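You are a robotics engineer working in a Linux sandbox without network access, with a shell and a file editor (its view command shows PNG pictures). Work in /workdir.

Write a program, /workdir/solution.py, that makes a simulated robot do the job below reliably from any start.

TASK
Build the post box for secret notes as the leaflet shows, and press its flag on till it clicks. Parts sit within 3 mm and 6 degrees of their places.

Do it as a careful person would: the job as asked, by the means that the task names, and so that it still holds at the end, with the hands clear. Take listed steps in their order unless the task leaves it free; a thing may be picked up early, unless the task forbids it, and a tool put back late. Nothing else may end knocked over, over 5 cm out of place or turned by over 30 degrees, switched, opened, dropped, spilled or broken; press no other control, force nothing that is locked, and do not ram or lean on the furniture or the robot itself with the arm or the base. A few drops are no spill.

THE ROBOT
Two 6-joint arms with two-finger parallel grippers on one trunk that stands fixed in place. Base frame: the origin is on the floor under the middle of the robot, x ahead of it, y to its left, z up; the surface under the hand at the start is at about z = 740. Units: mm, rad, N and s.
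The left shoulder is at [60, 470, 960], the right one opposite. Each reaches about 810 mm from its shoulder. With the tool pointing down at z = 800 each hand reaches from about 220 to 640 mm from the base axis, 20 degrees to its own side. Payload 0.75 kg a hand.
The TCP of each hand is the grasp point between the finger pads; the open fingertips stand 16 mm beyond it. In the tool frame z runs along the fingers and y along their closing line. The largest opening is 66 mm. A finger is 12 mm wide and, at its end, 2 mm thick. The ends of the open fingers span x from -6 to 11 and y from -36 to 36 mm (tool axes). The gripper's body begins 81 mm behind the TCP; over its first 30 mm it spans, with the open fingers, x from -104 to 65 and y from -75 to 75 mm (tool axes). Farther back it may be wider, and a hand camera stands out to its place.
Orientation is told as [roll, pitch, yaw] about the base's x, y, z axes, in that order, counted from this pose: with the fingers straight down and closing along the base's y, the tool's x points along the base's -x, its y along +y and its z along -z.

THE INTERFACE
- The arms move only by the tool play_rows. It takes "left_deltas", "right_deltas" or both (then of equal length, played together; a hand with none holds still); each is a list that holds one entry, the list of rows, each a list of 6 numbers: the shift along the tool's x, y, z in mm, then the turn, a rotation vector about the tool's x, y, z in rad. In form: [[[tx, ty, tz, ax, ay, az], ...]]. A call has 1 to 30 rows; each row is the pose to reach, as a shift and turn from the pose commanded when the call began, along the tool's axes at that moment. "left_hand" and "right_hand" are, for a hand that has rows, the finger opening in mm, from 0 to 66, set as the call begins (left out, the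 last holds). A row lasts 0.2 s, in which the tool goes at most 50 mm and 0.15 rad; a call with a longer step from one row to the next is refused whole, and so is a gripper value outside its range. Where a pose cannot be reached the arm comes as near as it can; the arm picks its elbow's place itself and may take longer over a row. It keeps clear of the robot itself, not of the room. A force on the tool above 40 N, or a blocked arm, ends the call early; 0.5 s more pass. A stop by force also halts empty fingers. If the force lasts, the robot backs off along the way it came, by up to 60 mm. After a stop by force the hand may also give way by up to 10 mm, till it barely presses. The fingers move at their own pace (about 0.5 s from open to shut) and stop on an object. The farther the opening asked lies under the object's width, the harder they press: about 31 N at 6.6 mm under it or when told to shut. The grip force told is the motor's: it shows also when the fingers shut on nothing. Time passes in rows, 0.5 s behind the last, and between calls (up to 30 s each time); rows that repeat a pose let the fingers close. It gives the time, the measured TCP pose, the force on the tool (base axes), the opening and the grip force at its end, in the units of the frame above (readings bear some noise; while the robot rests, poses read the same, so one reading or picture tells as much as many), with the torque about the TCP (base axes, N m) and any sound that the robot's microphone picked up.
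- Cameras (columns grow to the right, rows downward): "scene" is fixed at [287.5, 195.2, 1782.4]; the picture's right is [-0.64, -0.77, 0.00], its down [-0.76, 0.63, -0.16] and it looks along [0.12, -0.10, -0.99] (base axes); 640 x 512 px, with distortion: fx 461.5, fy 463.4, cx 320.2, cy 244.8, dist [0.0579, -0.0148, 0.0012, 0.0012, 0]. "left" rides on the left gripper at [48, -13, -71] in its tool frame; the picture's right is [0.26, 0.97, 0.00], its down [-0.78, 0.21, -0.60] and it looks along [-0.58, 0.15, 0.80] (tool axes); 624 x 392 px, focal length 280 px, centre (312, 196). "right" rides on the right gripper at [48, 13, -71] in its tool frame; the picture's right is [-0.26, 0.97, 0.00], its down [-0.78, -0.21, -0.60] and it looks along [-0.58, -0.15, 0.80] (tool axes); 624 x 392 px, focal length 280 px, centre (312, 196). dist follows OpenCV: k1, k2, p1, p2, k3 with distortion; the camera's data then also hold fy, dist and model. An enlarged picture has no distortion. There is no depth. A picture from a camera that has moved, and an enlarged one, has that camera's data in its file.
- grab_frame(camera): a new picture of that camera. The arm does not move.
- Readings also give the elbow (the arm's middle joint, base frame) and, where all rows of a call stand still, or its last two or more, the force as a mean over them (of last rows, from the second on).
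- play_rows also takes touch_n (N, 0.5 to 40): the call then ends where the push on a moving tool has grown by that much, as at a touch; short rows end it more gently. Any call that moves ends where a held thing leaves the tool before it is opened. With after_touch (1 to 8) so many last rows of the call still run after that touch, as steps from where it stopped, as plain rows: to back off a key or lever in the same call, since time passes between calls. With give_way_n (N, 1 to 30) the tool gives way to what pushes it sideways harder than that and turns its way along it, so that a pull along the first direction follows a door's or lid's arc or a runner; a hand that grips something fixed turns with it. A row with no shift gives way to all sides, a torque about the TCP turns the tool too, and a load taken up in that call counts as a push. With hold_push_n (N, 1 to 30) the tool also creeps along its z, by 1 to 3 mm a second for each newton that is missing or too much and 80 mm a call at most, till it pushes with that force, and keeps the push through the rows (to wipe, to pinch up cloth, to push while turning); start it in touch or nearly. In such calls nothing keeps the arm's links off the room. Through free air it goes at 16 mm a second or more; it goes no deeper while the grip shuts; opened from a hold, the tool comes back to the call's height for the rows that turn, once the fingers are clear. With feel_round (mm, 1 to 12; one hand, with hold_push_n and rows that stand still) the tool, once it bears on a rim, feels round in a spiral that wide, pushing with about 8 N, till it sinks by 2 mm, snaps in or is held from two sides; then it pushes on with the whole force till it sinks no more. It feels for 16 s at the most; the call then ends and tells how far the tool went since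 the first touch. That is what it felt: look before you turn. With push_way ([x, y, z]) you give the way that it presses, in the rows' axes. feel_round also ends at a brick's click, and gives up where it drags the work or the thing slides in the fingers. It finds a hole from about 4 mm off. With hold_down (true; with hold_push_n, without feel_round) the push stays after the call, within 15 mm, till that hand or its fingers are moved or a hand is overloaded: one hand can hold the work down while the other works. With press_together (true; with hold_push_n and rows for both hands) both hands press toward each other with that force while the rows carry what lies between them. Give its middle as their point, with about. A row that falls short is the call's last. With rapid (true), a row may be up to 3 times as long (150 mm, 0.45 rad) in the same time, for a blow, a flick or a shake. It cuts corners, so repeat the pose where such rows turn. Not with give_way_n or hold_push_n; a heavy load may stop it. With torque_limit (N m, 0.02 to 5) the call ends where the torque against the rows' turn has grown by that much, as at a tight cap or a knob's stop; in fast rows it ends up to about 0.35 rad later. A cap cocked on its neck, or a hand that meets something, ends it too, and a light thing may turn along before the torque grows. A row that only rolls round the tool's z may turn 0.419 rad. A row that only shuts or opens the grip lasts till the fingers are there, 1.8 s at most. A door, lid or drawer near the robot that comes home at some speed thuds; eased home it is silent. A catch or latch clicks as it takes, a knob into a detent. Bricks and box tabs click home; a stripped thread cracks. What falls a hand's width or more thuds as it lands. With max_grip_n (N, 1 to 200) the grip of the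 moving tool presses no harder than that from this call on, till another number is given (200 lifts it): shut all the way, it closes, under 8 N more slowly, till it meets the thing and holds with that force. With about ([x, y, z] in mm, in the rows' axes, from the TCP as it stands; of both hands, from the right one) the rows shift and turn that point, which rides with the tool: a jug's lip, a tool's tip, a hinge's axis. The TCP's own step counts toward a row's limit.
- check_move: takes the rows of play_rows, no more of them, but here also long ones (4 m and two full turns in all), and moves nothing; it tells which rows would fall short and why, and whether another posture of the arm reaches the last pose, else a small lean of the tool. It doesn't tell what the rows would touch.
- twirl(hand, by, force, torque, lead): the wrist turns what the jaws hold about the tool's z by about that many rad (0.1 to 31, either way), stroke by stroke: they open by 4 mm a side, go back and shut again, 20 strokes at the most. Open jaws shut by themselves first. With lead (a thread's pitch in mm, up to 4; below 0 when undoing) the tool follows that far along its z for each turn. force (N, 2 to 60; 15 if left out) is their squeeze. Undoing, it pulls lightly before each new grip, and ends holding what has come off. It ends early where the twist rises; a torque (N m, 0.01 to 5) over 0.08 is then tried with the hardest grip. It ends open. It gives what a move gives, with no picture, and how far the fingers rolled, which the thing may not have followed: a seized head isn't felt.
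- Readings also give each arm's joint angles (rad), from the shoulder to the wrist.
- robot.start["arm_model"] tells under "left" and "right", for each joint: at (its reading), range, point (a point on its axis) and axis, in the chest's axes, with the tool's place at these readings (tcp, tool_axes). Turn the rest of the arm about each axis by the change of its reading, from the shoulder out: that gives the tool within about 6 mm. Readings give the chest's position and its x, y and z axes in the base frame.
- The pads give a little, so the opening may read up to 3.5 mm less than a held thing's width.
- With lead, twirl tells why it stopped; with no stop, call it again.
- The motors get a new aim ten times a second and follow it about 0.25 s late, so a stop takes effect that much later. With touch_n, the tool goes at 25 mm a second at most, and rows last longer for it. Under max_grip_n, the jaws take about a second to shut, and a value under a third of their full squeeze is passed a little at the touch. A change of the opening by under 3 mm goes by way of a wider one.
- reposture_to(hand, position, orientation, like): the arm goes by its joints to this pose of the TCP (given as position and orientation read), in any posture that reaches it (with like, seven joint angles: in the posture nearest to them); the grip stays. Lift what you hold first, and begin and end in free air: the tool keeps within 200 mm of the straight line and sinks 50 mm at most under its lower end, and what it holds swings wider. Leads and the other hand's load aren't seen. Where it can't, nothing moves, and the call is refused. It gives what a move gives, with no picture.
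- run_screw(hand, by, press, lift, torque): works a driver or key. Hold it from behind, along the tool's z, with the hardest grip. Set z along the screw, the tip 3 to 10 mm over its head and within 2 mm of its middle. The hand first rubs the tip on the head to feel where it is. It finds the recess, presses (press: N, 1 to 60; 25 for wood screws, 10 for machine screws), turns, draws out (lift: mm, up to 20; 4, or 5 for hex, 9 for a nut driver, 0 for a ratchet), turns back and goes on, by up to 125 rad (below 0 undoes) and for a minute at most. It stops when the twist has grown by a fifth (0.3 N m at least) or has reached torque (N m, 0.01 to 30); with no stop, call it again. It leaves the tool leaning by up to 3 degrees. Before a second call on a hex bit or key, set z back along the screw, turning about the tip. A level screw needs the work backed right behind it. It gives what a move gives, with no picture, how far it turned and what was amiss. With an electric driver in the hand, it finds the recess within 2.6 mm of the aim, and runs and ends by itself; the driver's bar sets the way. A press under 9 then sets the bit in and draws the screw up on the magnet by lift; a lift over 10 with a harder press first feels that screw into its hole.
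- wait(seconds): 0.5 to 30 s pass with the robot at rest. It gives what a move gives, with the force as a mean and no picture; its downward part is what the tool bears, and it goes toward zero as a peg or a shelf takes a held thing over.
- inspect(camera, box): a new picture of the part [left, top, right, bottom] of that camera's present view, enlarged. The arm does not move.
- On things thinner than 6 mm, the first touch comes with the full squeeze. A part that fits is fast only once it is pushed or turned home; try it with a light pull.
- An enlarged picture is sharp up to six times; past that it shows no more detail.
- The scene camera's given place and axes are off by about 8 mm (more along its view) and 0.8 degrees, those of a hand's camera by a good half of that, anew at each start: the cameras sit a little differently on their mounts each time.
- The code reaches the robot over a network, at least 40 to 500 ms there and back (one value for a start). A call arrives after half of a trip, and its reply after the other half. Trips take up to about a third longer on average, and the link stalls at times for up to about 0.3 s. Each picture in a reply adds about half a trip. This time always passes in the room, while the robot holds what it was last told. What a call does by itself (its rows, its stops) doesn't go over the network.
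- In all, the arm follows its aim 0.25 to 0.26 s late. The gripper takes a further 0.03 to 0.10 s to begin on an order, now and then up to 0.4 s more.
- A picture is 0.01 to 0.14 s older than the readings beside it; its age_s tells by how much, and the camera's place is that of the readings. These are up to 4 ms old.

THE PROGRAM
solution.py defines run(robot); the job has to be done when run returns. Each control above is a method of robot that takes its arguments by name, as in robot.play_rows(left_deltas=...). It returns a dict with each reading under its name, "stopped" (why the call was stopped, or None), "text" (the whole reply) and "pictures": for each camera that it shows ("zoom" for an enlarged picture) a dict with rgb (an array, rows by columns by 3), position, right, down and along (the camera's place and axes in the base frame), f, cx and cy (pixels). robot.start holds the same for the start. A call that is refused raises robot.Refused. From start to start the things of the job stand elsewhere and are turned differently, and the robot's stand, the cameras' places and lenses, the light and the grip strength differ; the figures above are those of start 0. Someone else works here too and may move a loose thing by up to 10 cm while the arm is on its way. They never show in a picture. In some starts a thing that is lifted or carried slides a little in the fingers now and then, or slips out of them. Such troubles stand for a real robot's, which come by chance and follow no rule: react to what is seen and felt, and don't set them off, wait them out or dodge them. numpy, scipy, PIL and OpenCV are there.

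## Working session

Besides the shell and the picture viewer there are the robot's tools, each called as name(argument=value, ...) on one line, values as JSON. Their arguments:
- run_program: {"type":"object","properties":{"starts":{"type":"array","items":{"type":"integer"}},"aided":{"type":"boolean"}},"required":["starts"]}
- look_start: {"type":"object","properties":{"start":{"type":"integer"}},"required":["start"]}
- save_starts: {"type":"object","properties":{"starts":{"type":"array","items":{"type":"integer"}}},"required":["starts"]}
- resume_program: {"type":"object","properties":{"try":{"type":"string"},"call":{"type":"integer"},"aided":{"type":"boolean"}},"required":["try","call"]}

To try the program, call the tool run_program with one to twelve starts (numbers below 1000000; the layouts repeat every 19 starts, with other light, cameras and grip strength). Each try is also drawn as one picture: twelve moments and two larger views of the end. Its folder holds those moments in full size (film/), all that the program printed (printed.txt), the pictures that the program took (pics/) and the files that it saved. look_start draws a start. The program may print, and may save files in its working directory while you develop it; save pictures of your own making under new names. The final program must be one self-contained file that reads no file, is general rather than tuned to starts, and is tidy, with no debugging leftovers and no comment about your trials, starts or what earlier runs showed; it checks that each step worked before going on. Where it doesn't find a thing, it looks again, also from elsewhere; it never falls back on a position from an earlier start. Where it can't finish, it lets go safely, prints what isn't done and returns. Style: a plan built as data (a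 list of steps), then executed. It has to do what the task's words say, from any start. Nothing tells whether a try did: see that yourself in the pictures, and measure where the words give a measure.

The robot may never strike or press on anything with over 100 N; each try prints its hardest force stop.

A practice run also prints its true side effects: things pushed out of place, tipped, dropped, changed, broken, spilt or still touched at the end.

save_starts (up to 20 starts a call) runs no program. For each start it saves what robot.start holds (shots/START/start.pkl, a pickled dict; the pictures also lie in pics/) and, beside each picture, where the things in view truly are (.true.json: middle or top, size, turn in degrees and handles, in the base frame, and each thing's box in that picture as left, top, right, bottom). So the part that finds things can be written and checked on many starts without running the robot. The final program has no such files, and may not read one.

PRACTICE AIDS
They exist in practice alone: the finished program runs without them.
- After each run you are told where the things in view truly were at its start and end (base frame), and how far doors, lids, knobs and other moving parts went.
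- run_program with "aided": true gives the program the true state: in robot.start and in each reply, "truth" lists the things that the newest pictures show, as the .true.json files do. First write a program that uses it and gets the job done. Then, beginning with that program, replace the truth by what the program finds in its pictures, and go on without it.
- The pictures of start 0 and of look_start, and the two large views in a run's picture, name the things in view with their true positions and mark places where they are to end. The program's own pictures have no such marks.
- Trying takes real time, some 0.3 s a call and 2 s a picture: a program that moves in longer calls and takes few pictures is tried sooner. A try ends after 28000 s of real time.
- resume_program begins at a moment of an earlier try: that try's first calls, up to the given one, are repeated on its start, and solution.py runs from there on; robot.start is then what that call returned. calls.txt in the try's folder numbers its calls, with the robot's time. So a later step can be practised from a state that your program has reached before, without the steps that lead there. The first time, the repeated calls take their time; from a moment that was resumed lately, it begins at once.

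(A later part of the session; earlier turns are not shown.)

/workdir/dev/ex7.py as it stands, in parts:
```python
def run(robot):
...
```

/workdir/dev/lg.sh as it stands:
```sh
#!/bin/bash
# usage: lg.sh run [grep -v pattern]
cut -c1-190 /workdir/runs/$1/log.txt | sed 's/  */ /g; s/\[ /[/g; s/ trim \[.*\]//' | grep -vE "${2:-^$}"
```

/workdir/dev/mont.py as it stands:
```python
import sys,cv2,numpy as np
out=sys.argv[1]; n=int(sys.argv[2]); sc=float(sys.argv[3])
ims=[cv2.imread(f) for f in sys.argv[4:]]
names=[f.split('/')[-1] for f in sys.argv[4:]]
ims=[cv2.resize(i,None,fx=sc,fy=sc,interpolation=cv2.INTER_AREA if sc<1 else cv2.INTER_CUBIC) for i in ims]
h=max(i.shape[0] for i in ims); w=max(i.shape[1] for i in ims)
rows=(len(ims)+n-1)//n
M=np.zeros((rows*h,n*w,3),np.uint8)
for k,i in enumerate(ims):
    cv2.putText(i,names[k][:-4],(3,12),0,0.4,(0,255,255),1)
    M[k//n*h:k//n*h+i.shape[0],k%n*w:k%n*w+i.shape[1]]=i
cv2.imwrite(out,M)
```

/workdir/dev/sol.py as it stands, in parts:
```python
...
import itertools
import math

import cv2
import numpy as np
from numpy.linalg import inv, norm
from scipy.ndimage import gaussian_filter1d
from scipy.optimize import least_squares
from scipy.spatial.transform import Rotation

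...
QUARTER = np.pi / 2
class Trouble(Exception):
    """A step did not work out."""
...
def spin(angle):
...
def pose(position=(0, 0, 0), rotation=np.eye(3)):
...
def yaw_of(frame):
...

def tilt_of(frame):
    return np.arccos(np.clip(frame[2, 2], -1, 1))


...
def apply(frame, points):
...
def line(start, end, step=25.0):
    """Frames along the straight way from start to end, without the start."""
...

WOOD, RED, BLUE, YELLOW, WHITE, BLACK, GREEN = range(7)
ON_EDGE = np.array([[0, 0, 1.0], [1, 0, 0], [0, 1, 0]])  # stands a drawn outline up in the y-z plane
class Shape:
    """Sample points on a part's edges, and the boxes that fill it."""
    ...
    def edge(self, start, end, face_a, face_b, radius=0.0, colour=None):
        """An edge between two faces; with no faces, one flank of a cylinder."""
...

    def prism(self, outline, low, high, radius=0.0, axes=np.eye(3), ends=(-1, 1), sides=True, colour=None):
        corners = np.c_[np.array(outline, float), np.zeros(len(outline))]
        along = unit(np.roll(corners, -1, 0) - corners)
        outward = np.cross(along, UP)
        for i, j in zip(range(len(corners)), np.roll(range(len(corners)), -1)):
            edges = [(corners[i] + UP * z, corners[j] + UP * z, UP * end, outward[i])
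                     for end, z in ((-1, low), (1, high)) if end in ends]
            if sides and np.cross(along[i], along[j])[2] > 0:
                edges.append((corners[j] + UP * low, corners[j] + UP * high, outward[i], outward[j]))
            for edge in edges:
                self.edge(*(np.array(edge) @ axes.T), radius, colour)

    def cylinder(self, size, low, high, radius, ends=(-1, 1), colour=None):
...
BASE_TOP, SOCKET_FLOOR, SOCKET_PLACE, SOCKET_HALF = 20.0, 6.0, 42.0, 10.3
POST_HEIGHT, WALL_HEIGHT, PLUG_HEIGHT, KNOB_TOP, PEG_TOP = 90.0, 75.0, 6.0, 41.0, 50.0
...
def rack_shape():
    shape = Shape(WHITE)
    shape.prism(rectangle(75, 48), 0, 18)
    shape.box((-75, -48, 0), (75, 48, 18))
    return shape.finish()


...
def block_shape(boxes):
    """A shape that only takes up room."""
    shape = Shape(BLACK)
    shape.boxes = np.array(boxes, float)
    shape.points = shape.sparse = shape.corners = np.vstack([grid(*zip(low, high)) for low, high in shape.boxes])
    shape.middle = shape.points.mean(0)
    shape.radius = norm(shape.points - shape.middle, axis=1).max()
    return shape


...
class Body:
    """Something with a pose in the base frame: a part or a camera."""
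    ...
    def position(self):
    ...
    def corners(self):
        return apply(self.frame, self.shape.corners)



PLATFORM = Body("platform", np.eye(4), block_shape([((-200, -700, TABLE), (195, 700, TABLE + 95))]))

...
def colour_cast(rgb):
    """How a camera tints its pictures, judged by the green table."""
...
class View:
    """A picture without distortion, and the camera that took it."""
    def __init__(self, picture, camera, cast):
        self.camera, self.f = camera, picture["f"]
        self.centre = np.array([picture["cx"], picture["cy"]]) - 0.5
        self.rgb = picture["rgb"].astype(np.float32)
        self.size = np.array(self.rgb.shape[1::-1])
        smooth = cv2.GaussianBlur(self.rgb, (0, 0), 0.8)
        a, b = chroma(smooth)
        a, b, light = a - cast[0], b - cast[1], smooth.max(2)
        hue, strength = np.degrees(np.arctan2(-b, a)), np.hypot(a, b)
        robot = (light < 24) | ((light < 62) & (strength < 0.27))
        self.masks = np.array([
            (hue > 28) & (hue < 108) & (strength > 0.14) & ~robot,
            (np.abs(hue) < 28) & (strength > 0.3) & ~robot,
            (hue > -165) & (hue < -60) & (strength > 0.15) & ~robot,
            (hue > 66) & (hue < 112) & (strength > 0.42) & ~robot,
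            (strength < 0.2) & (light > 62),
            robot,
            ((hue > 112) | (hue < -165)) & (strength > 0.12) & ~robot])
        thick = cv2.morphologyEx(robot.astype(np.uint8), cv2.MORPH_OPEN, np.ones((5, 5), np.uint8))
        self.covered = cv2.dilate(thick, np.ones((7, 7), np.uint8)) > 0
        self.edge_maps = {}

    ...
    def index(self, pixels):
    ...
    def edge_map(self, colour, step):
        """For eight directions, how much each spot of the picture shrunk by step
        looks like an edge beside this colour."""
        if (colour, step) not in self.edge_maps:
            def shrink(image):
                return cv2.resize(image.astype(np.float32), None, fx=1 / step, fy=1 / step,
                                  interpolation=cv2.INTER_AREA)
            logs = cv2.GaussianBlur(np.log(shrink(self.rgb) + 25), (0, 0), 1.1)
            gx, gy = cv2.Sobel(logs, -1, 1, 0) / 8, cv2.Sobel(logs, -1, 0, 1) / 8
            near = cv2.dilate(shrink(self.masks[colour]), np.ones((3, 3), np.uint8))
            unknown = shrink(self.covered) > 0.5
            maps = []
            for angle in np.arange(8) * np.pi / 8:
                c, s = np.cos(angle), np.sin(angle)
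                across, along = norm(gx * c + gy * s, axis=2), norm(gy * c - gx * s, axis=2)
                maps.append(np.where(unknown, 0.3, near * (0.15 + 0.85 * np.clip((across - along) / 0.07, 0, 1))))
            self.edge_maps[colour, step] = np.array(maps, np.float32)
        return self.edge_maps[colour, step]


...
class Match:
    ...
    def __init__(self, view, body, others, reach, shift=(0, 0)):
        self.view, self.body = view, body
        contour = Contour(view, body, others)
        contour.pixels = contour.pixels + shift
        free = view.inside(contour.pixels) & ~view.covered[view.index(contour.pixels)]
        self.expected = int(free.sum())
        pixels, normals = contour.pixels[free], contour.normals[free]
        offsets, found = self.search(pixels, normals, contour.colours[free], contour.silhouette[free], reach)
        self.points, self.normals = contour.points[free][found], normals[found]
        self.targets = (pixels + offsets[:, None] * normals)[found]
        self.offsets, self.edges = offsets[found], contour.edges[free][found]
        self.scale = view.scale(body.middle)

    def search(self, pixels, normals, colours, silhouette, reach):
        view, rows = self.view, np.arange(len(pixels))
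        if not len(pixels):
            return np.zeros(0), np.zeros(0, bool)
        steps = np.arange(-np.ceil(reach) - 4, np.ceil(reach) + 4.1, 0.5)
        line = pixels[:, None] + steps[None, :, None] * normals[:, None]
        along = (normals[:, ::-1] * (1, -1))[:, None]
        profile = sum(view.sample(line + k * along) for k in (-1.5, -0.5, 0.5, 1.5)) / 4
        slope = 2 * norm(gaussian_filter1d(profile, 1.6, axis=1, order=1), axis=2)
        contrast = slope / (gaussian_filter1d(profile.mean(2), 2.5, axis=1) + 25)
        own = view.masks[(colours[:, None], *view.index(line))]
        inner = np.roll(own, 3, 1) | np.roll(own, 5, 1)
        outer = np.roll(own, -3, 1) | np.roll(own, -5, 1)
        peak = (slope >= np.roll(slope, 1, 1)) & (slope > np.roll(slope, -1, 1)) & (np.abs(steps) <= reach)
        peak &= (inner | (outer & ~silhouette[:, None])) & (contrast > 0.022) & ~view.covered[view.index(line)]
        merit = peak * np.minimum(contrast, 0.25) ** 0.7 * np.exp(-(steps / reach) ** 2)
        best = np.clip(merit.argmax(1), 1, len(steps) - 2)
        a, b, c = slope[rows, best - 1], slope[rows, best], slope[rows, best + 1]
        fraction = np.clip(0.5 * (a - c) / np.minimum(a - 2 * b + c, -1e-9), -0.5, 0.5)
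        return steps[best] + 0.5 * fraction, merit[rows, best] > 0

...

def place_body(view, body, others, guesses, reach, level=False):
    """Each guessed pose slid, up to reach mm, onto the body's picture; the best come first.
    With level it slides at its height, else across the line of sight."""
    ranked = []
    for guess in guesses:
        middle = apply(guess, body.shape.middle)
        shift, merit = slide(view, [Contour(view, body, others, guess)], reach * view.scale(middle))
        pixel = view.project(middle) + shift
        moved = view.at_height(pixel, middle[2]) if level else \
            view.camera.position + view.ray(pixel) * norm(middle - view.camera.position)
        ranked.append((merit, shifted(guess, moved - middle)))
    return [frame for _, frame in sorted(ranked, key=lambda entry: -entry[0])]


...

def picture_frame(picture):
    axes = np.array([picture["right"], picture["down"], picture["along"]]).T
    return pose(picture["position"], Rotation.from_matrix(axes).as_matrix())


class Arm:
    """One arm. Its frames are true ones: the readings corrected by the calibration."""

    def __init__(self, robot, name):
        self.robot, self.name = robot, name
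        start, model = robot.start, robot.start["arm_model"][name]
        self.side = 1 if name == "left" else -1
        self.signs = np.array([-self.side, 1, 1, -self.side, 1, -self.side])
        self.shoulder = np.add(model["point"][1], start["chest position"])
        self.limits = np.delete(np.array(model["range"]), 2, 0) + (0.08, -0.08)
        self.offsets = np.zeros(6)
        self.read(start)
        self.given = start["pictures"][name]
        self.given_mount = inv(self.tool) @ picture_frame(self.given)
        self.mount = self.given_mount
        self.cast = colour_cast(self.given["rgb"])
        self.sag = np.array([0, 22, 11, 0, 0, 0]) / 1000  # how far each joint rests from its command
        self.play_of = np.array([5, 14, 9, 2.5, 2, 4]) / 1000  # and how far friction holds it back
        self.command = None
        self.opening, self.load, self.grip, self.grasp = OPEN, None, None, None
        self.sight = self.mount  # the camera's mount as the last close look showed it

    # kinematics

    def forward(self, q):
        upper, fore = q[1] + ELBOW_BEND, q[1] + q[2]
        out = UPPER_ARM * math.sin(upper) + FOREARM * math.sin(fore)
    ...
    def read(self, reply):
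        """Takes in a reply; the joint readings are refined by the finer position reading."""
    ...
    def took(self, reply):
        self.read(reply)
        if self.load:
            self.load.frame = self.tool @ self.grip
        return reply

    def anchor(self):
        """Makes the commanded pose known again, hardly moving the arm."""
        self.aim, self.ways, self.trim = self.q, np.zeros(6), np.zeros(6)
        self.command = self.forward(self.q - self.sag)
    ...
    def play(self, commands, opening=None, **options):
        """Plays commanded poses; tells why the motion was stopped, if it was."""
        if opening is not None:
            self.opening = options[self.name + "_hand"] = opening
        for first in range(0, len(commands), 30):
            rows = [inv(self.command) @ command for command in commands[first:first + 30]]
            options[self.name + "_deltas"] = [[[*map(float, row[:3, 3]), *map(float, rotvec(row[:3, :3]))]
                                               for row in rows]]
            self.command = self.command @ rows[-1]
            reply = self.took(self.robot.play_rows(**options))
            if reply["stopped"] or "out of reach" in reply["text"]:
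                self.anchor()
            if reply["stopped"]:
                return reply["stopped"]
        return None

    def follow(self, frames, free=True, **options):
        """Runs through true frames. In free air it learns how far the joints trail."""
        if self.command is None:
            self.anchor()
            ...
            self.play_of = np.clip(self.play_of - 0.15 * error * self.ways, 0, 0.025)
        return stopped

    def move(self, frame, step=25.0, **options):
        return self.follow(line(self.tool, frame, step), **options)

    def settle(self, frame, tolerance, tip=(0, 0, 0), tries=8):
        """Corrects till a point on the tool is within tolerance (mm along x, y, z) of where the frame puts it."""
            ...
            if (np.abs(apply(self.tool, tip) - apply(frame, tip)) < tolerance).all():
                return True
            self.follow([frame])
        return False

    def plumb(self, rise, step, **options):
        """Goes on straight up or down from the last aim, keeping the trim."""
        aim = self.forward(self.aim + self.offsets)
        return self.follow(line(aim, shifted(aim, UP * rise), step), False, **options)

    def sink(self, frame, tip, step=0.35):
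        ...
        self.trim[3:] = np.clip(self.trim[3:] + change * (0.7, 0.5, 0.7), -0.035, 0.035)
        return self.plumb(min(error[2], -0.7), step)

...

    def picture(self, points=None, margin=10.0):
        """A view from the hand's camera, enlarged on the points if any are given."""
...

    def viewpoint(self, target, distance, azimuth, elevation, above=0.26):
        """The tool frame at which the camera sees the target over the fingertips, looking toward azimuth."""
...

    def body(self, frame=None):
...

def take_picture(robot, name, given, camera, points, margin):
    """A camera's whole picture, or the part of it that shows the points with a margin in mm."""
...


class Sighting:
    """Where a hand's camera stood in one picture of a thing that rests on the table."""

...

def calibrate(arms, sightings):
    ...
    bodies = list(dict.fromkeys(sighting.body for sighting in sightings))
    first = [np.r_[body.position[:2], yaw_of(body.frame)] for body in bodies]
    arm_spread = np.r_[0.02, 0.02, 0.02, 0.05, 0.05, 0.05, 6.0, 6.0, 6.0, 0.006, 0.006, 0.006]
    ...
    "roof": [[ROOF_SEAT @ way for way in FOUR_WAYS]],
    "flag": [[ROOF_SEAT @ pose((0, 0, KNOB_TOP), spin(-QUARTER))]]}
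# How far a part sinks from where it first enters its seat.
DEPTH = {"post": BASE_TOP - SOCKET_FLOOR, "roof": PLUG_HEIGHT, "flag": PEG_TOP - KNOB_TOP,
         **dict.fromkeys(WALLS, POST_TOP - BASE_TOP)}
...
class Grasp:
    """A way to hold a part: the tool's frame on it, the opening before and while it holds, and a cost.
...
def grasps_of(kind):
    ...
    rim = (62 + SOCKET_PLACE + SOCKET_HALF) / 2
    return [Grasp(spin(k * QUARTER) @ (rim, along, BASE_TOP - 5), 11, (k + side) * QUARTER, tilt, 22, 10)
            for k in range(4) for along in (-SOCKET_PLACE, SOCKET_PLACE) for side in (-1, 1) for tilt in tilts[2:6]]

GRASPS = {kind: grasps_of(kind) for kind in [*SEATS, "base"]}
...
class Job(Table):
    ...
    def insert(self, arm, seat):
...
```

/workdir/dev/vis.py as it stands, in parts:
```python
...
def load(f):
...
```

```bash
cd /workdir; for s in 18 14; do echo == $s; dev/lg.sh 034_start$s "sink|down" | tail -22; done; echo == 0; dev/lg.sh 034_start0 "sink|down|gauge|CHECK" | tail -60
```

```text
== 18
Traceback (most recent call last):
 File "solution.py", line 1575, in run
 J=true_setup(robot); ckpt(J,'cal')
 File "solution.py", line 1561, in true_setup
 J.travel(a,g)
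 ~~~~~~~~^^^^^
 File "solution.py", line 1199, in travel
 check(arm.follow(arm.route(goal, floor), **options))
 ~~~~~~~~~~^^^^^^^^^^^^^^^^^^^^^^^^^^^^^^^^^^^
 File "solution.py", line 758, in follow
 stopped = self.play(self.commands(frames), **options)
 File "solution.py", line 744, in play
 reply = self.took(self.robot.play_rows(**options))
 ~~~~~~~~~~~~~~~~~~~~^^^^^^^^^^^
 File "solution.py", line 1508, in f
 r=getattr(s.rb,k)(**kw); s.last=r; s.n+=1; s.clock=r.get('clock',s.clock)
Refused: row 1 steps farther than a row can; nothing moved
== 14
misfit [0.37 0.41 0.46 0.55 0.66 0.46 0.52 0.66 0.64 0.61 1.45 0.95 0.82 0.44]
base [538.81 -41.97 740. ] 146.76929056837943 [538.0, -38.0, 750.0]
CHECKPOINT cal call 39
 39 124 slide right [538.81 -41.97 4.13] [335. -50. 3.53] [57.15 -42. 15. ] 0.02
 42 135 v001 spot 0.91 0.91 [539.26 -42.4 740.15]
 51 148 r closed [5.85 2.31 11.34 0.78 -1.14 -0.13] F [-7.2 -9. 21.8] w 0.3
Traceback (most recent call last):
 File "solution.py", line 1577, in run
 J.build_in(kind); ckpt(J,str(i))
 ~~~~~~~~~~^^^^^^
 File "solution.py", line 1467, in build_in
 cost, arm, part, grasp, seat = self.make_room(kind)
 ~~~~~~~~~~~~~~^^^^^^
 File "solution.py", line 1457, in make_room
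 self.slide_base(*slide_to)
 ~~~~~~~~~~~~~~~^^^^^^^^^^^
 File "solution.py", line 1282, in slide_base
 self.seize(arm, self.base, grasp)
 ~~~~~~~~~~^^^^^^^^^^^^^^^^^^^^^^^
 File "solution.py", line 1238, in seize
 raise Trouble(f"the fingers missed the {part.kind}")
solmod.Trouble: the fingers missed the base
== 0
misfit [0.52 0.71 0.43 0.48 0.47 0.71 0.36 0.42 0.36 0.45 0.66 0.24 0.47 0.63]
base [594.89 -70.59 740. ] 127.23859555075245 [596.0, -65.0, 750.0]
 41 118 v001 spot 0.67 0.67 [306.79 -10.36 740.35]
 46 126 l closed [-0.27 0.59 -0.47 0.06 0.11 0.24] F [-2. 3.3 2.8] w 16.6
 51 137 l put [409.86 276.48 767.94] F [-1.2 -0.2 1.8] w 16.6
 52 139 l put [409.55 276.58 765.05] F [-0.8 0.5 1.4] w 16.6
 53 141 l put [409.55 276.38 763.63] F [-2.8 2.1 6.4] w 16.6
 55 145 slide right [594.89 -70.59 5.36] [597.5 -150. 4.56] [57.15 -42. 15. ] 0.28
 58 156 v002 spot 0.87 0.87 [593.75 -71.04 739.77]
 66 166 r closed [1.11 2.84 3.96 0.24 -0.48 0.25] F [1.4 0.6 9.1] w 9.2
 70 187 r slid [-1.96 6.65 0.13 0.33 -0.23 1.13] F [6.3 4.8 3. ] w 9.2
 74 193 v003 spot 0.90 0.9 [587.95 -143.24 739.83]
 74 193 build right post 1.63 [284. 183. 740.] [42. -42. 6.] [0. 0. 62.] 39.0
 76 200 v004 spot 0.82 0.82 [284.25 179.79 740.26]
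 84 210 r closed [1.22 -0.29 0.09 -0.31 -0.54 0.43] F [-0.6 -2. 0.8] w 19.1
 96 233 r ready [2.14 1.72 25.21 -0.25 -1.03 -0.22] F [-2.8 -1.6 0.5] w 19.0
 103 247 r tried [0.01 -0.36 9.64 -1. -1.21 -0.08] F [1. -0.2 0.4] w 19.0 10.0
 110 258 v008 examine 0.92 [0.9] [0.1]
 114 276 v009 spot 0.60 0.6 [476.01 103.9 739.69]
 118 283 l closed [-0.38 -0.54 -1.12 0.03 -0.07 -0.29] F [-3.7 3.8 1.3] w 19.3
 124 299 l put [328.77 218.11 801.11] F [0.4 0.2 -0.6] w 19.3
 125 300 l put [328.66 218.32 800.72] F [-0.9 0.2 9. ] w 19.3
 127 305 build right post 3.78 [425. 137. 740.] [-42. 42. 6.] [0. 0. 76.] 49.0
 130 316 v010 spot 0.81 0.81 [425.75 134.54 739.21]
 137 325 r closed [-0.06 -1. -2.53 0.06 0.29 -0.41] F [3.9 3.2 -0.5] w 19.1
 149 348 r ready [-0.55 0.36 22.4 0.25 0.06 -0.02] F [0.1 -0.8 1.2] w 19.1
 155 359 r tried [-0.27 -1.87 14.04 0.37 -0.25 0.61] F [-4. -2.6 4.1] w 19.1 14.1
 161 370 r ready [0.36 -0.7 21.03 0.39 -0.48 0.39] F [1.1 1.3 1.8] w 19.1
 168 380 r tried [-0.78 0.12 12.95 0.74 -0.96 0.84] F [2. 1.7 4.6] w 19.1 13.2
 177 395 r ready [-0.28 -0.67 17.78 0.22 -0.66 0.16] F [2.7 2.5 0.9] w 19.1
 183 405 r tried [-1.54 -2.38 14.19 0.32 -0.63 0.6 ] F [0.5 -0.1 5.9] w 19.1 14.4
 190 415 r ready [1.06 1.36 21.14 0.55 0.36 0.39] F [-3.4 -4.8 1.8] w 19.1
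 197 428 r tried [-0.11 0.52 10.39 0.03 0.73 0.01] F [-1.6 -1.6 1.7] w 19.1 10.5
 204 440 v020 examine 0.90 [0.37 0.86] [0.1 0.2]
 207 452 v021 spot 0.80 0.8 [327.59 217.28 740.61]
 212 460 l closed [-0.1 0.63 0.91 -0.12 -0.04 0.21] F [-0.9 -1.1 4.7] w 19.4
 218 478 l put [327.94 219.83 804.37] F [-0.2 -1.1 0.4] w 19.4
 219 480 l put [327.65 220.31 803.45] F [-1.4 2.5 7.4] w 19.4
Traceback (most recent call last):
 File "solution.py", line 1577, in run
 J.build_in(kind); ckpt(J,str(i))
 ~~~~~~~~~~^^^^^^
 File "solution.py", line 1467, in build_in
 cost, arm, part, grasp, seat = self.make_room(kind)
 ~~~~~~~~~~~~~~^^^^^^
 File "solution.py", line 1463, in make_room
 raise Trouble(f"no way to bring the {kind} to its seat")
solmod.Trouble: no way to bring the post to its seat
```

```bash
cd /workdir; cat > dev/sm.py <<'E'
import sys,re,glob
for d in sys.argv[1:]:
  for d in sorted(glob.glob('/workdir/runs/'+d+'*')):
    out=[]; 
    try: L=open(d+'/log.txt').read().split('\n')
    except Exception as e: print(d,e); continue
    for l in L:
        l=re.sub(' +',' ',l).replace('[ ','[')
        m=re.match(r' ?\d+ \d+ build (\w)\w+ (\w+)( wall)? ([\d.]+)',l)
        if m: out.append('\n  %s:%s(%s)'%(m[1],m[2],m[4]))
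        elif ' tried ' in l: out.append('t')
        elif ' pressed ' in l: out.append('p')
        elif ' slid ' in l: out.append('SLID')
        elif ' put ' in l and out[-1:]!=['PUT']: out.append('PUT')
        elif 'gauge' in l:
            m=re.search(r'part \[(.*?)\] box \[(.*?)\] \((.*?)\)',l)
            if m and m[3] not in('0, 5.0','0, 12'): out.append('g(%s|%s|%s)'%(m[1],m[2],m[3]))
        elif 'STOPPED' in l or 'heard' in l or 'Trouble' in l or 'Error' in l or 'trouble' in l or 'Refused' in l: out.append('<'+l.strip()[:110]+'>')
    print(d.split('/')[-1],' '.join(out).replace('\n ',' |'))
E
python dev/sm.py 034_start11 034_start12 034_start16; dev/lg.sh 034_start14 | grep -E "down|closed"; for s in 11 12 16; do dev/lg.sh 034_start$s | grep -E "down|slid|closed" | cut -c1-100 | awk '{print}' | head -30 | grep -E "slid|down" | sed 's/F.*//' | cut -d' ' -f4- | tr '\n' ' '; echo; dev/lg.sh 034_start$s | tail -12 | cut -c1-150; done
```

```text
034_start11  | l:post(0.28) t t  | r:post(1.27) t  | r:post(0.28) t  | l:post(0.02) t  | r:yellow(0.02) t  | r:blue(0.46) t  | r:blue(0.02) g(0.2, 0.54|0.88, 0.81|0, 30) g(0.32, 0.65|0.86, 0.83|0, 30) g(0.33, 0.53|0.87, 0.85|0, 30) t  | r:red(0.14) t  | l:roof(0.29) t  | r:flag(0.02) g(0.25, 0.56|0.83, 0.82|0, 30) g(0.4, 0.43|0.77, 0.82|0, 30) g(0.39, 0.45|0.8, 0.79|0, 30) t g(0.37, 0.33|0.87, 0.75|0, 30) g(0.41, 0.47|0.78, 0.78|0, 30) t
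034_start12  | r:post(0.02) g(0.64, 0.65|0.9, 0.88|-0.15, 14) t t t t  | r:post(0.29) t SLID  | r:post(0.48) t t t  | l:post(0.28) t  | r:yellow(0.53) t  | r:blue(0.05) t  | r:blue(0.02) t  | r:red(0.02) t  | l:roof(0.28) t  | l:flag(0.81) t <call 483 play_rows heard: snap []> p p g(0.51, 0.56|0.8, 0.83|0, 30) p
034_start16 SLID  | r:post(0.06) t  | l:post(0.28) t  | l:post(0.03) t t  | l:post(0.02) t t t  | r:yellow(0.47) t  | r:blue(0.07) t  | r:blue(0.02) t  | r:red(0.02) t  | l:roof(0.15) t  | l:flag(0.28) t t <call 472 play_rows heard: snap []> p
 46 142 r down [3.74 -1.58 11.41 0.23 -0.16 -0.25] F [-2.7 -4.9 13.4] w 21.4
 51 148 r closed [5.85 2.31 11.34 0.78 -1.14 -0.13] F [-7.2 -9. 21.8] w 0.3
l down [0.12 -0.29 -0.19 0. 0.17 0.11]  r down [0.68 -1.01 0.25 -0.25 0.06 -0.23]  r down [1.26 -0.33 -0.8 -0.25 -0. -0.11]  l down [0.06 0.78 -0.66 0.01 0.26 -0.18]  r down [0.65 0.75 0.99 0.09 0.16 0.23]  r down [0.13 0.57 0.11 0.16 0.04 -0.24]  r down [-0.06 -0.5 0.28 0.1 -0.27 0.07]  r down [0.25 0.97 0.05 0.13 -0.23 0.03]  l down [-0.92 0.22 -0.07 -0.16 0.13 0.41]  r down [-0.28 1.06 -0.57 0.04 0.06 0.22]  
 407 1005 v052 gauge part [0.37, 0.33] box [0.87, 0.75] (0, 30) base [349.31 -34.15 740.68] 179.27
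 407 1005 r ready [0.02 -0.16 18.98 12.69 5.13 -0.29] F [-0.1 0.4 0.9] w 16.4
 408 1016 r sink [-0.38 -0.8 14.89 12.61 5.18 -0.22] F [0.8 0.8 0.9] w 16.4
 409 1018 r sink [0.94 -0.37 13.73 12.8 4.84 0.3 ] F [-0.1 0.1 0.8] w 16.4
 410 1021 r sink [0.17 -0.3 10.44 12.93 5.03 0.14] F [-0.7 0.6 1.1] w 16.4
 411 1024 r sink [-0.31 0.01 6.52 12.95 5.07 0.13] F [0.7 2.4 2. ] w 16.4
 412 1026 r sink [-0.1 -0.19 6.03 12.91 5.01 0.13] F [0.9 1.6 1.4] w 16.4
 414 1026 v053 gauge part [0.41, 0.47] box [0.78, 0.78] (0, 30) base [349.53 -33.93 740.64] 179.12
 414 1026 r tried [0.26 -0.17 4.53 7.3 2.73 0.43] F [0.9 1.6 1.4] w 16.4 5.1
 415 1037 r sink [0.41 -0.26 1.34 7.28 2.69 0.37] F [1.1 3.7 8.8] w 16.4
 419 1042 v054 examine 0.74 [0.81 0.58 0. 0.5 0.75 0.55 0. 0. 0. 0. ] [0.9 1.3 0. 0.1 0. 0. 0. 2.3 0. 0. ]
CHECKPOINT 9 call 419
r down [0.12 -2.03 -2.81 -0.51 0.27 0.04]  r down [-1.38 -1.07 -0.59 -0.39 0.21 0.02]  slide right [367.98 -96.42 -0.58] [310. -12.5 0.02] [-42. -57.15 15. ] 0.02 r down [-0.29 1.65 3.01 0.39 -0.13 0.12]  r slid [16.72 -10.58 -1.97 -0.53 -0.34 -2.02]  r down [-0.6 -1. -1.99 -0.37 0.34 -0.21]  l down [1.42 -0.22 2.13 -0.02 -0.05 -0.16]  r down [1.45 0.7 0.02 0.08 -0.03 -0.12]  r down [1.46 0.26 -0.09 0.09 -0.09 0.26]  r down [0.9 -0.59 0.39 0.02 -0.22 -0.06]  r down [0.01 -0.02 0.04 0.17 -0.06 0.2 ]  l down [1.97 1.61 0.56 -0.12 -0.14 0.64]  l down [-0.42 -0.4 0.57 -0.16 -0.26 -0.05]  
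 489 1146 v063 gauge part [0.57, 0.65] box [0.89, 0.85] (0, 5.0) base [328.03 -25.67 740.59] 86.82
 489 1146 l pressed [-0.11 0.75 1.6 1.47 0.66 -1.18] F [-1.8 3.3 11.1] w 16.9 1.7
 490 1152 l sink [0.45 -0.74 1.74 0.95 0.68 -0.89] F [-2.2 3.6 11.2] w 16.9
 491 1154 l sink [1.24 -2.02 1.63 0.36 0.52 -0.7 ] F [-2.8 5.4 15. ] w 16.9
 492 1157 l sink [1.99 -2.07 1.81 0.35 0.09 -0.75] F [-2.7 5.3 16. ] w 16.9
 494 1157 v064 gauge part [0.51, 0.56] box [0.8, 0.83] (0, 30) base [328.22 -27.56 741.03] 87.01
 494 1157 l pressed [-0.17 0.92 1.64 2.31 0.26 -0.54] F [-2.7 5.3 16. ] w 16.9 1.8
 495 1170 l sink [0.29 0.42 1.58 2.06 0.3 -0.36] F [-4.6 6.8 17.8] w 16.9
 496 1172 l sink [1.15 -0.49 1.54 1.82 0.09 -0.29] F [-4.4 8.4 20. ] w 16.9
 497 1174 l sink [1.61 -1.62 1.4 1.43 0.03 -0.18] F [-4.7 9.8 22.9] w 16.9
 501 1178 v065 examine 0.69 [0.78 0.64 0. 0.34 0.38 0.63 0.48 0. 0. 0. ] [1.9 0.5 0. 0.5 0.1 0.2 2.2 0. 0. 0. ]
CHECKPOINT 9 call 501
slide right [422.57 31.36 -0.4 ] [322.5 -25. -0. ] [-42. -57.15 15. ] 0.02 r down [-1.89 2.33 10.47 0.29 -0.19 -0.17]  r slid [3.69 1.12 -0.54 0.36 -0.35 -0.27]  r down [-0.46 -2.33 -4.03 -0.79 0.25 -0.13]  l down [-0.18 1.75 -2.08 -0.08 -0. 0.07]  l down [0.15 0.12 0.19 -0.12 0.11 -0.09]  l down [1.9 0.31 1.75 0.23 -0.16 0.08]  r down [-0.42 -0.81 -0.05 0.07 -0.12 -0.19]  r down [0.5 -0.38 0.86 -0.15 -0.03 -0.04]  r down [0.76 0.17 -1.01 0.07 -0.04 0.08]  r down [0.29 0.51 0.57 -0.05 0.1 -0.02]  l down [-1.28 -1.23 -0.48 0.06 0.07 -0.22]  l down [-0.12 1.02 0.29 -0.17 -0.2 -0.06]  
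 466 1069 l sink [0.74 1.44 10.63 -0.14 -0.21 -0.25] F [0.3 -0.3 1.4] w 16.6
 467 1072 l sink [-0.02 -0.49 8.59 -0.73 0.1 0.03] F [1.9 -1.6 1.1] w 16.6
 468 1075 l sink [-0.16 -0.29 4.69 -0.75 0.07 0.07] F [0.5 -0.1 2.1] w 16.6
 470 1075 v059 gauge part [0.25, 0.66] box [0.8, 0.86] (0, 5.0) base [324.32 -24.18 739.09] 88.64
 470 1075 l tried [0.07 0.16 5.02 -0.23 -0.1 0.07] F [0.5 -0.1 2.1] w 16.6 5.0
 471 1081 l sink [0.63 -0.12 2.33 -0.24 -0.18 0.01] F [-1.2 1.4 2.8] w 16.6
 call 472 play_rows heard: snap []
 472 1083 l sink [1.28 -1.42 1.65 -0.62 -0.31 0.11] F [-0.7 -0.1 6.1] w 16.6
 474 1083 v060 gauge part [0.26, 0.67] box [0.79, 0.76] (0, 5.0) base [324.71 -25.85 738.93] 88.67
 474 1083 l pressed [-0.2 -0.4 0.84 1.2 0.11 0.08] F [-0.7 -0.1 6.1] w 16.6 0.9
 478 1090 v061 examine 0.77 [0.85 0.58 0.74 0.33 0.79 0. 0.63 0. 0. 0. ] [0.8 1.1 0.1 0.1 0. 0. 0.1 0. 0. 0. ]
CHECKPOINT 9 call 478
```

```bash
cd /workdir; dev/lg.sh 034_start11 "sink" | tail -19 | head -12 | cut -c1-130; r=runs/034_start11; python dev/mont.py dev/a.png 1 1 $r/v049.jpg $r/v052.jpg $r/v054.jpg
```

```text
 366 895 v046 gauge part [0.59, 0.84] box [0.65, 0.89] (0, 5.0) base [349.42 -32.77 740.27] 179.14
 366 895 l tried [0.05 0.33 2.22 -0.04 0.21 -0.02] F [-0.1 0.7 0.1] w 20.8 2.4
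 372 908 v047 examine 0.88 [0.85 0.75 0. 0.67 0.75 0. 0. 0. 0.59] [0.6 0.1 0. 0. 0. 0. 0. 0. 0.3]
CHECKPOINT 8 call 372
 372 908 build right flag 0.02 [315.88 -225.82 740. ] [0. 0. 131.] [0. 0. 13.5] 10.0
 376 925 v048 spot 0.60 0.6 [321.03 -227.06 740.21]
 379 932 r down [-0.28 1.06 -0.57 0.04 0.06 0.22] F [-3.4 -1.6 0.6] w 33.4
 382 935 r closed [0.39 0.89 0.34 0.2 -0.09 0.02] F [0.5 1.2 0.4] w 16.4
 387 946 v049 gauge part [0.25, 0.56] box [0.83, 0.82] (0, 30) base [349.18 -35.17 740.36] 179.1
 393 965 v050 gauge part [0.4, 0.43] box [0.77, 0.82] (0, 30) base [349.31 -33.85 740.73] 179.14
 393 965 r ready [-0.63 -1.16 16.66 -8.14 -3.23 -0.21] F [-0.9 0.7 0.5] w 16.4
 400 984 v051 gauge part [0.39, 0.45] box [0.8, 0.79] (0, 30) base [350.05 -33.56 740.93] 179.16
```

View /workdir/dev/a.png

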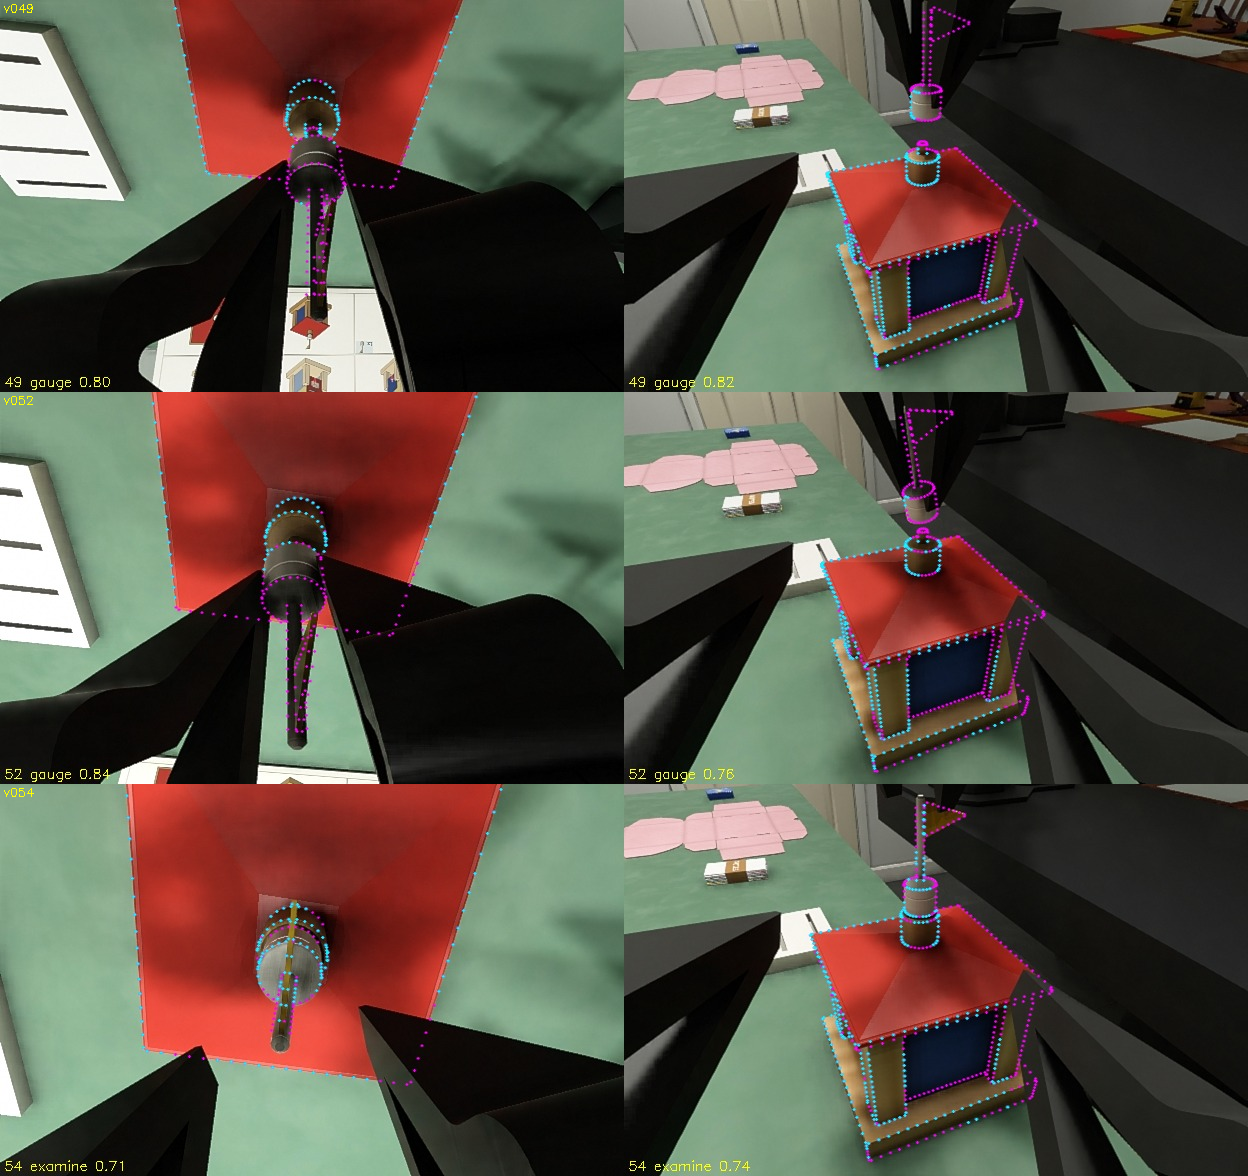

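```bash
cd /workdir; cp -r dev/src /tmp/src_bak_c5; python - <<'E'
import json,glob,numpy as np
np.set_printoptions(precision=2,suppress=True)
for s in range(19):
    f=glob.glob(f'shots/{s}/pics/*scene.json')
    if f:
        p=json.load(open(f[0])); print(s,np.round(p['position']),p['along'],round(p['f']),end=' | ')
print()
print({k:v for k,v in p.items()})
E
cat dev/pl.py; ls runs/034_start11/pics | head -8; cat runs/034_start11/pics/$(ls runs/034_start11/pics | grep zoom.json | head -1)
```

```text
0 [ 288.  195. 1782.] [0.1237, -0.1038, -0.9869] 462 | 1 [ 112. -141. 1668.] [0.3685, 0.1416, -0.9188] 562 | 2 [-104.  124. 2024.] [0.37, -0.0987, -0.9238] 698 | 3 [ 180.  116. 2067.] [0.1782, -0.1572, -0.9714] 668 | 4 [  33.  937. 1686.] [0.3022, -0.6573, -0.6904] 698 | 5 [ 328.  208. 1705.] [0.2643, -0.1333, -0.9552] 574 | 6 [ 212. -512. 1494.] [0.2281, 0.591, -0.7737] 605 | 7 [ 195.  220. 1736.] [0.2015, -0.0953, -0.9748] 507 | 8 [ 326.   85. 1746.] [0.093, -0.122, -0.9882] 454 | 9 [ 252.  805. 1341.] [0.056, -0.8257, -0.5613] 608 | 10 [ 284.  119. 1748.] [0.181, 0.0412, -0.9826] 587 | 11 [ 135. -317. 2062.] [0.1906, 0.2578, -0.9472] 698 | 12 [  98. -149. 2048.] [0.2586, 0.123, -0.9581] 698 | 13 [ 247.    6. 1738.] [0.1303, -0.097, -0.9867] 497 | 14 [ 308.  240. 1684.] [0.2202, -0.3122, -0.9242] 627 | 15 [ 340.  -48. 1730.] [0.1311, -0.031, -0.9909] 503 | 16 [ 290. -186. 1684.] [0.1749, 0.2188, -0.96] 633 | 17 [ 235.  164. 1740.] [0.1711, -0.0934, -0.9808] 558 | 18 [ 262.  206. 1712.] [0.0768, -0.1005, -0.992] 484 | 
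{'position': [261.5, 206.2, 1712.3], 'right': [-0.7947, -0.607, 0.0], 'down': [-0.6022, 0.7883, -0.1265], 'along': [0.0768, -0.1005, -0.992], 'f': 484.2, 'cx': 320.2, 'cy': 244.8, 'fy': 486.2, 'dist': [0.0579, -0.0148, 0.0012, 0.0012, 0], 'model': 'radial', 'age_s': 0.033}
from lay import *
import sol,time,sys
np.set_printoptions(precision=2,suppress=True,linewidth=220)
class R: pass
def arms():
    r=R(); r.start=pickle.load(open('/workdir/shots/0/start.pkl','rb')); return [Arm(r,'left'),Arm(r,'right')]
KINDS=['post']*4+['yellow wall','blue wall','blue wall','red wall','roof','flag']
def table(B):
    T=Table(arms()); T.things=B; T.base=B[0]
    for b in B:
        if b.kind in WALLS: b.holder=B[5]; b.seat=inv(B[5].frame)@b.frame
    return T
def play(B):
    T=table(B); out=[]; extra=[]
    for kind in KINDS:
        fl=T.loose('flag')[0]; 
        if kind not in('roof','flag') and T.in_the_way(fl) and (W:=sorted(T.ways('flag'),key=lambda w:w[2].cost)):
            a,p,g=W[0]; f=T.spare_place(a,p,g,inv(g.frame))
            if f is not None: p.frame=f; out.append('clear%s(%.0f,%.0f)'%(a.name[0],*f[:2,3]))
        for _ in range(4):
            m=T.better_place(kind,T.ways(kind)) if kind!='flag' else None
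            if not m: break
            extra.append((T.base.frame,(200,200,200))); T.put(T.base,m[2]); out.append('>%s(%.0f,%.0f,%.0f)%s'%(m[0].name[0],*m[2][:2,3],np.degrees(yaw_of(m[2])),'r' if m[1].width==10 else 'p'))
        c=T.choose(kind,T.ways(kind))
        if c[0]>2.0 and kind not in WALLS:
            W=sorted(T.ways(kind),key=lambda w:w[2].cost)
            if not W: out.append('NOTAKE'); break
            a,p,g=W[0]; f=T.spare_place(a,p,g,inv(g.frame))
            if f is None: out.append('NOSPARE'); break
            p.frame=f; out.append('relay%.1f(%.0f,%.0f)'%(c[0],*f[:2,3])); c=T.choose(kind,T.ways(kind))
        if c[0]==np.inf: out.append('NOWAY '+kind); break
        cost,a,p,g,seat=c; p.holder,p.seat,p.frame=T.base,seat,T.base.frame@seat; out.append('%s%s%.1f'%(kind[0],a.name[0].upper(),cost))
    return out,extra
if __name__=='__main__':
    from multiprocessing import Pool
    def one(k):
        B=bodies(L[k]); t=time.time(); out,extra=play(B); print(k,' '.join(out),'%.0fs'%(time.time()-t),flush=True)
    with Pool(2) as P: P.map(one,[int(a) for a in sys.argv[1:]] or sorted(L),1)
000_left.json
000_left.png
000_right.json
000_right.png
000_scene.json
000_scene.png
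008_zoom.json
008_zoom.png
{"position": [390.6, 77.2, 1022.5], "right": [-0.9252, 0.3795, 0.0008], "down": [0.3749, 0.9143, -0.1532], "along": [-0.0589, -0.1414, -0.9882], "f": 454.2, "cx": 309.6, "cy": 317.5, "age_s": 0.032}
```

```bash
cd /workdir; python - <<'E'
def sub(p,pairs):
    s=open(p).read()
    for a,b in pairs:
        assert s.count(a)==1,(p,a,s.count(a))
        s=s.replace(a,b)
    open(p,'w').write(s)
sub('dev/src/10_geometry.py',[("from scipy.ndimage import gaussian_filter1d\n","from scipy.ndimage import gaussian_filter, gaussian_filter1d\n"),
("from scipy.spatial.transform","from scipy.sparse import coo_matrix\nfrom scipy.sparse.csgraph import dijkstra\nfrom scipy.spatial.transform"),
("def tilt_of(frame):","def place_of(frame):\n    return np.r_[frame[:2, 3], yaw_of(frame)]\n\n\ndef tilt_of(frame):"),
])
sub('dev/src/20_shapes.py',[("WOOD, RED, BLUE, YELLOW, WHITE, BLACK, GREEN = range(7)","WOOD, RED, BLUE, YELLOW, WHITE, GREEN, DULL = range(7)  # dull: what white and yellow become in deep shade"),
("    shape = Shape(WHITE)\n    shape.cylinder(9, 0, 16, 0.8)\n    shape.cylinder(2, 16, 55, 0, ends=())\n    shape.prism([(2, 40), (26, 48), (2, 56)], -0.5, 0.5, 0, ON_EDGE, sides=False, colour=YELLOW)",
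 "    shape = Shape(DULL)\n    shape.cylinder(9, 0, 16, 0.8)\n    shape.cylinder(2, 16, 58, 0, ends=())\n    shape.prism([(2, 40), (26, 48), (2, 56)], -0.5, 0.5, 0, ON_EDGE, sides=False)"),
("shape = Shape(BLACK)","shape = Shape(DULL)"),
("""    def prism(self, outline, low, high, radius=0.0, axes=np.eye(3), ends=(-1, 1), sides=True, colour=None):""","""    def prism(self, outline, low, high, radius=0.0, axes=np.eye(3), ends=(-1, 1), sides=True):"""),
("self.edge(*(np.array(edge) @ axes.T), radius, colour)","self.edge(*(np.array(edge) @ axes.T), radius)"),
("        return apply(self.frame, self.shape.corners)\n\n\n\n","        return apply(self.frame, self.shape.corners)\n\n\n"),
])
sub('dev/src/30_vision.py',[("""        self.masks = np.array([
            (hue > 28) & (hue < 108) & (strength > 0.14) & ~robot,
            (np.abs(hue) < 28) & (strength > 0.3) & ~robot,
            (hue > -165) & (hue < -60) & (strength > 0.15) & ~robot,
            (hue > 66) & (hue < 112) & (strength > 0.42) & ~robot,
            (strength < 0.2) & (light > 62),
            robot,
            ((hue > 112) | (hue < -165)) & (strength > 0.12) & ~robot])
        thick = cv2.morphologyEx(robot.astype(np.uint8), cv2.MORPH_OPEN, np.ones((5, 5), np.uint8))
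        self.covered = cv2.dilate(thick, np.ones((7, 7), np.uint8)) > 0
""","""        wood = (hue > 28) & (hue < 108) & (strength > 0.14) & ~robot
        red = (np.abs(hue) < 28) & (strength > 0.3) & ~robot
        blue = (hue > -165) & (hue < -60) & (strength > 0.15) & ~robot
        yellow = (hue > 66) & (hue < 112) & (strength > 0.42) & ~robot
        green = ((hue > 112) | (hue < -165)) & (strength > 0.12) & ~robot
        self.masks = np.array([wood, red, blue, yellow, (strength < 0.2) & (light > 62), green, ~(red | blue | green)])
        thick = cv2.morphologyEx(robot.astype(np.uint8), cv2.MORPH_OPEN, np.ones((5, 5), np.uint8))
        self.robot = cv2.dilate(thick, np.ones((7, 7), np.uint8)) > 0
        self.covered = np.array([self.robot & (colour != DULL) for colour in range(len(self.masks))])
"""),
("unknown = shrink(self.covered) > 0.5","unknown = shrink(self.covered[colour]) > 0.5"),
("~view.covered[view.index(contour.pixels)]","~view.covered[(contour.colours, *view.index(contour.pixels))]"),
("""        own = view.masks[(colours[:, None], *view.index(line))]
""","""        spots = colours[:, None], *view.index(line)
        own = view.masks[spots]
"""),
("~view.covered[view.index(line)]","~view.covered[spots]"),
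])
s=open('dev/src/30_vision.py').read(); s=s[:s.index('def place_body')].rstrip('\n')+'\n'
s+='''

def picture_frame(picture):
    axes = np.array([picture["right"], picture["down"], picture["along"]]).T
    return pose(picture["position"], Rotation.from_matrix(axes).as_matrix())


class Eye:
    """A camera. Its mount is its frame on what carries it."""

    def __init__(self, robot, name):
        self.robot, self.name, self.given = robot, name, robot.start["pictures"][name]
        self.mount, self.cast = picture_frame(self.given), colour_cast(self.given["rgb"])

    @property
    def camera(self):
        return self.mount

    def picture(self, points, margin):
        """A view of the points, enlarged till a margin in mm is left round them."""
        local = apply(inv(self.camera), points)
        depth, f = np.maximum(local[:, 2:], 20.0), self.given["f"]
        flat, size = local[:, :2] / depth, np.array(self.given["rgb"].shape[1::-1])
        bulge = 1 + self.given.get("dist", [0])[0] * np.minimum((flat ** 2).sum(1, keepdims=True), 1)
        pixels, border = flat * bulge * f + (self.given["cx"], self.given["cy"]), margin * f / depth
        low, high = np.clip((pixels - border).min(0), 0, size), np.clip((pixels + border).max(0), 0, size)
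        span = size * np.clip(((high - low) / size).max(), 1 / 6, 0.99)
        corner = np.clip((low + high - span) / 2, 0, size - span)
        reply = self.robot.inspect(camera=self.name, box=[int(round(v)) for v in (*corner, *(corner + span))])
        return View(reply["pictures"]["zoom"], Body("camera", self.camera), self.cast)
'''
open('dev/src/30_vision.py','w').write(s)
s=open('dev/src/40_arm.py').read()
s=s[:s.index('def picture_frame')]+s[s.index('class Arm:'):]
s=s[:s.index('def take_picture')]+s[s.index('class Sighting'):]
s=s[:s.index('    def picture(self')]+s[s.index('    def viewpoint'):]
open('dev/src/40_arm.py','w').write(s)
sub('dev/src/40_arm.py',[("class Arm:","class Arm(Eye):"),("        self.robot, self.name = robot, name\n","        super().__init__(robot, name)\n"),
("""        self.given = start["pictures"][name]
        self.given_mount = inv(self.tool) @ picture_frame(self.given)
        self.mount = self.given_mount
        self.cast = colour_cast(self.given["rgb"])
""","""        self.mount = self.given_mount = inv(self.tool) @ self.mount
"""),
("        self.command = None\n","        self.command, self.clicked = None, False\n"),
("""        self.read(reply)
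        if self.load:
            self.load.frame = self.tool @ self.grip
        return reply
""","""        self.read(reply)
        self.clicked |= bool(re.search("heard.*(snap|click)", reply["text"]))
        if self.load:
            self.load.frame = self.tool @ self.grip
            if self.width < 0.35 * self.grasp.width:
                self.load = None
        return reply
"""),
("""        for first in range(0, len(commands), 30):
            rows = [inv(self.command) @ command for command in commands[first:first + 30]]
""","""        load = self.load
        while commands:
            commands = line(self.command, commands[0], 44) + commands[1:]
            rows, commands = [inv(self.command) @ command for command in commands[:30]], commands[30:]
"""),
("""            if reply["stopped"]:
                return reply["stopped"]
        return None
""","""            if load is not self.load:
                raise Trouble(f"the {load.kind} slipped out of the fingers")
            if reply["stopped"]:
                raise Trouble(f"the {self.name} arm was stopped: {reply['stopped']}")
"""),
('''"""Plays commanded poses; tells why the motion was stopped, if it was."""''','''"""Plays commanded poses."""'''),
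("""        stopped = self.play(self.commands(frames), **options)
        if free and not stopped:
""","""        self.play(self.commands(frames), **options)
        if free:
"""),
("        return stopped\n\n    def move(self, frame, step=25.0, **options):\n        return self.follow(","\n    def move(self, frame, step=25.0, **options):\n        self.follow("),
("""                return True
            self.follow([frame])
        return False
""","""                break
            self.follow([frame])
"""),
("def settle(self, frame, tolerance, tip=(0, 0, 0), tries=8):","def settle(self, frame, tolerance, tip=(0, 0, 0), tries=2):"),
("        return self.follow(line(aim,","        self.follow(line(aim,"),
("        return self.plumb(min(","        self.plumb(min("),
("first = [np.r_[body.position[:2], yaw_of(body.frame)] for body in bodies]","first = [place_of(body.frame) for body in bodies]"),
])
sub('dev/src/10_geometry.py',[("import math\n","import math\nimport re\n")])
sub('dev/src/50_plan.py',[("pose((0, 0, KNOB_TOP), spin(-QUARTER))","pose((0, 0, KNOB_TOP + 1), spin(-QUARTER))"),('"flag": PEG_TOP - KNOB_TOP,','"flag": PEG_TOP - KNOB_TOP - 1,'),
("""    return [Grasp(spin(k * QUARTER) @ (rim, along, BASE_TOP - 5), 11, (k + side) * QUARTER, tilt, 22, 10)
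""","""    return [Grasp(spin(k * QUARTER) @ (rim, along + 1.5 * side, BASE_TOP - 4), 12, (k + side) * QUARTER, tilt, 20, 10)
"""),
])
E
grep -n "check(" dev/src/*.py | wc -l; python - <<'E'
import sys; sys.path.insert(0,'/workdir/dev')
import subprocess; subprocess.run(['python','/workdir/dev/build.py','-'])
from sol import *
np.set_printoptions(precision=1,suppress=True)
for g in GRASPS['base'][1:16:4]: print(g.pinch[:3,3], apply(g.frame,[(1.75,-12,16),(1.75,12,16)]))
E
```

```text
13
[ 57.1 -43.5  16. ] [[ 45.1 -41.8  12. ]
 [ 69.2 -41.8  12. ]]
[ 57.1 -40.5  16. ] [[ 69.2 -42.2  12. ]
 [ 45.1 -42.2  12. ]]
[57.1 40.5 16. ] [[45.1 42.2 12. ]
 [69.2 42.2 12. ]]
[57.1 43.5 16. ] [[69.2 41.8 12. ]
 [45.1 41.8 12. ]]
```

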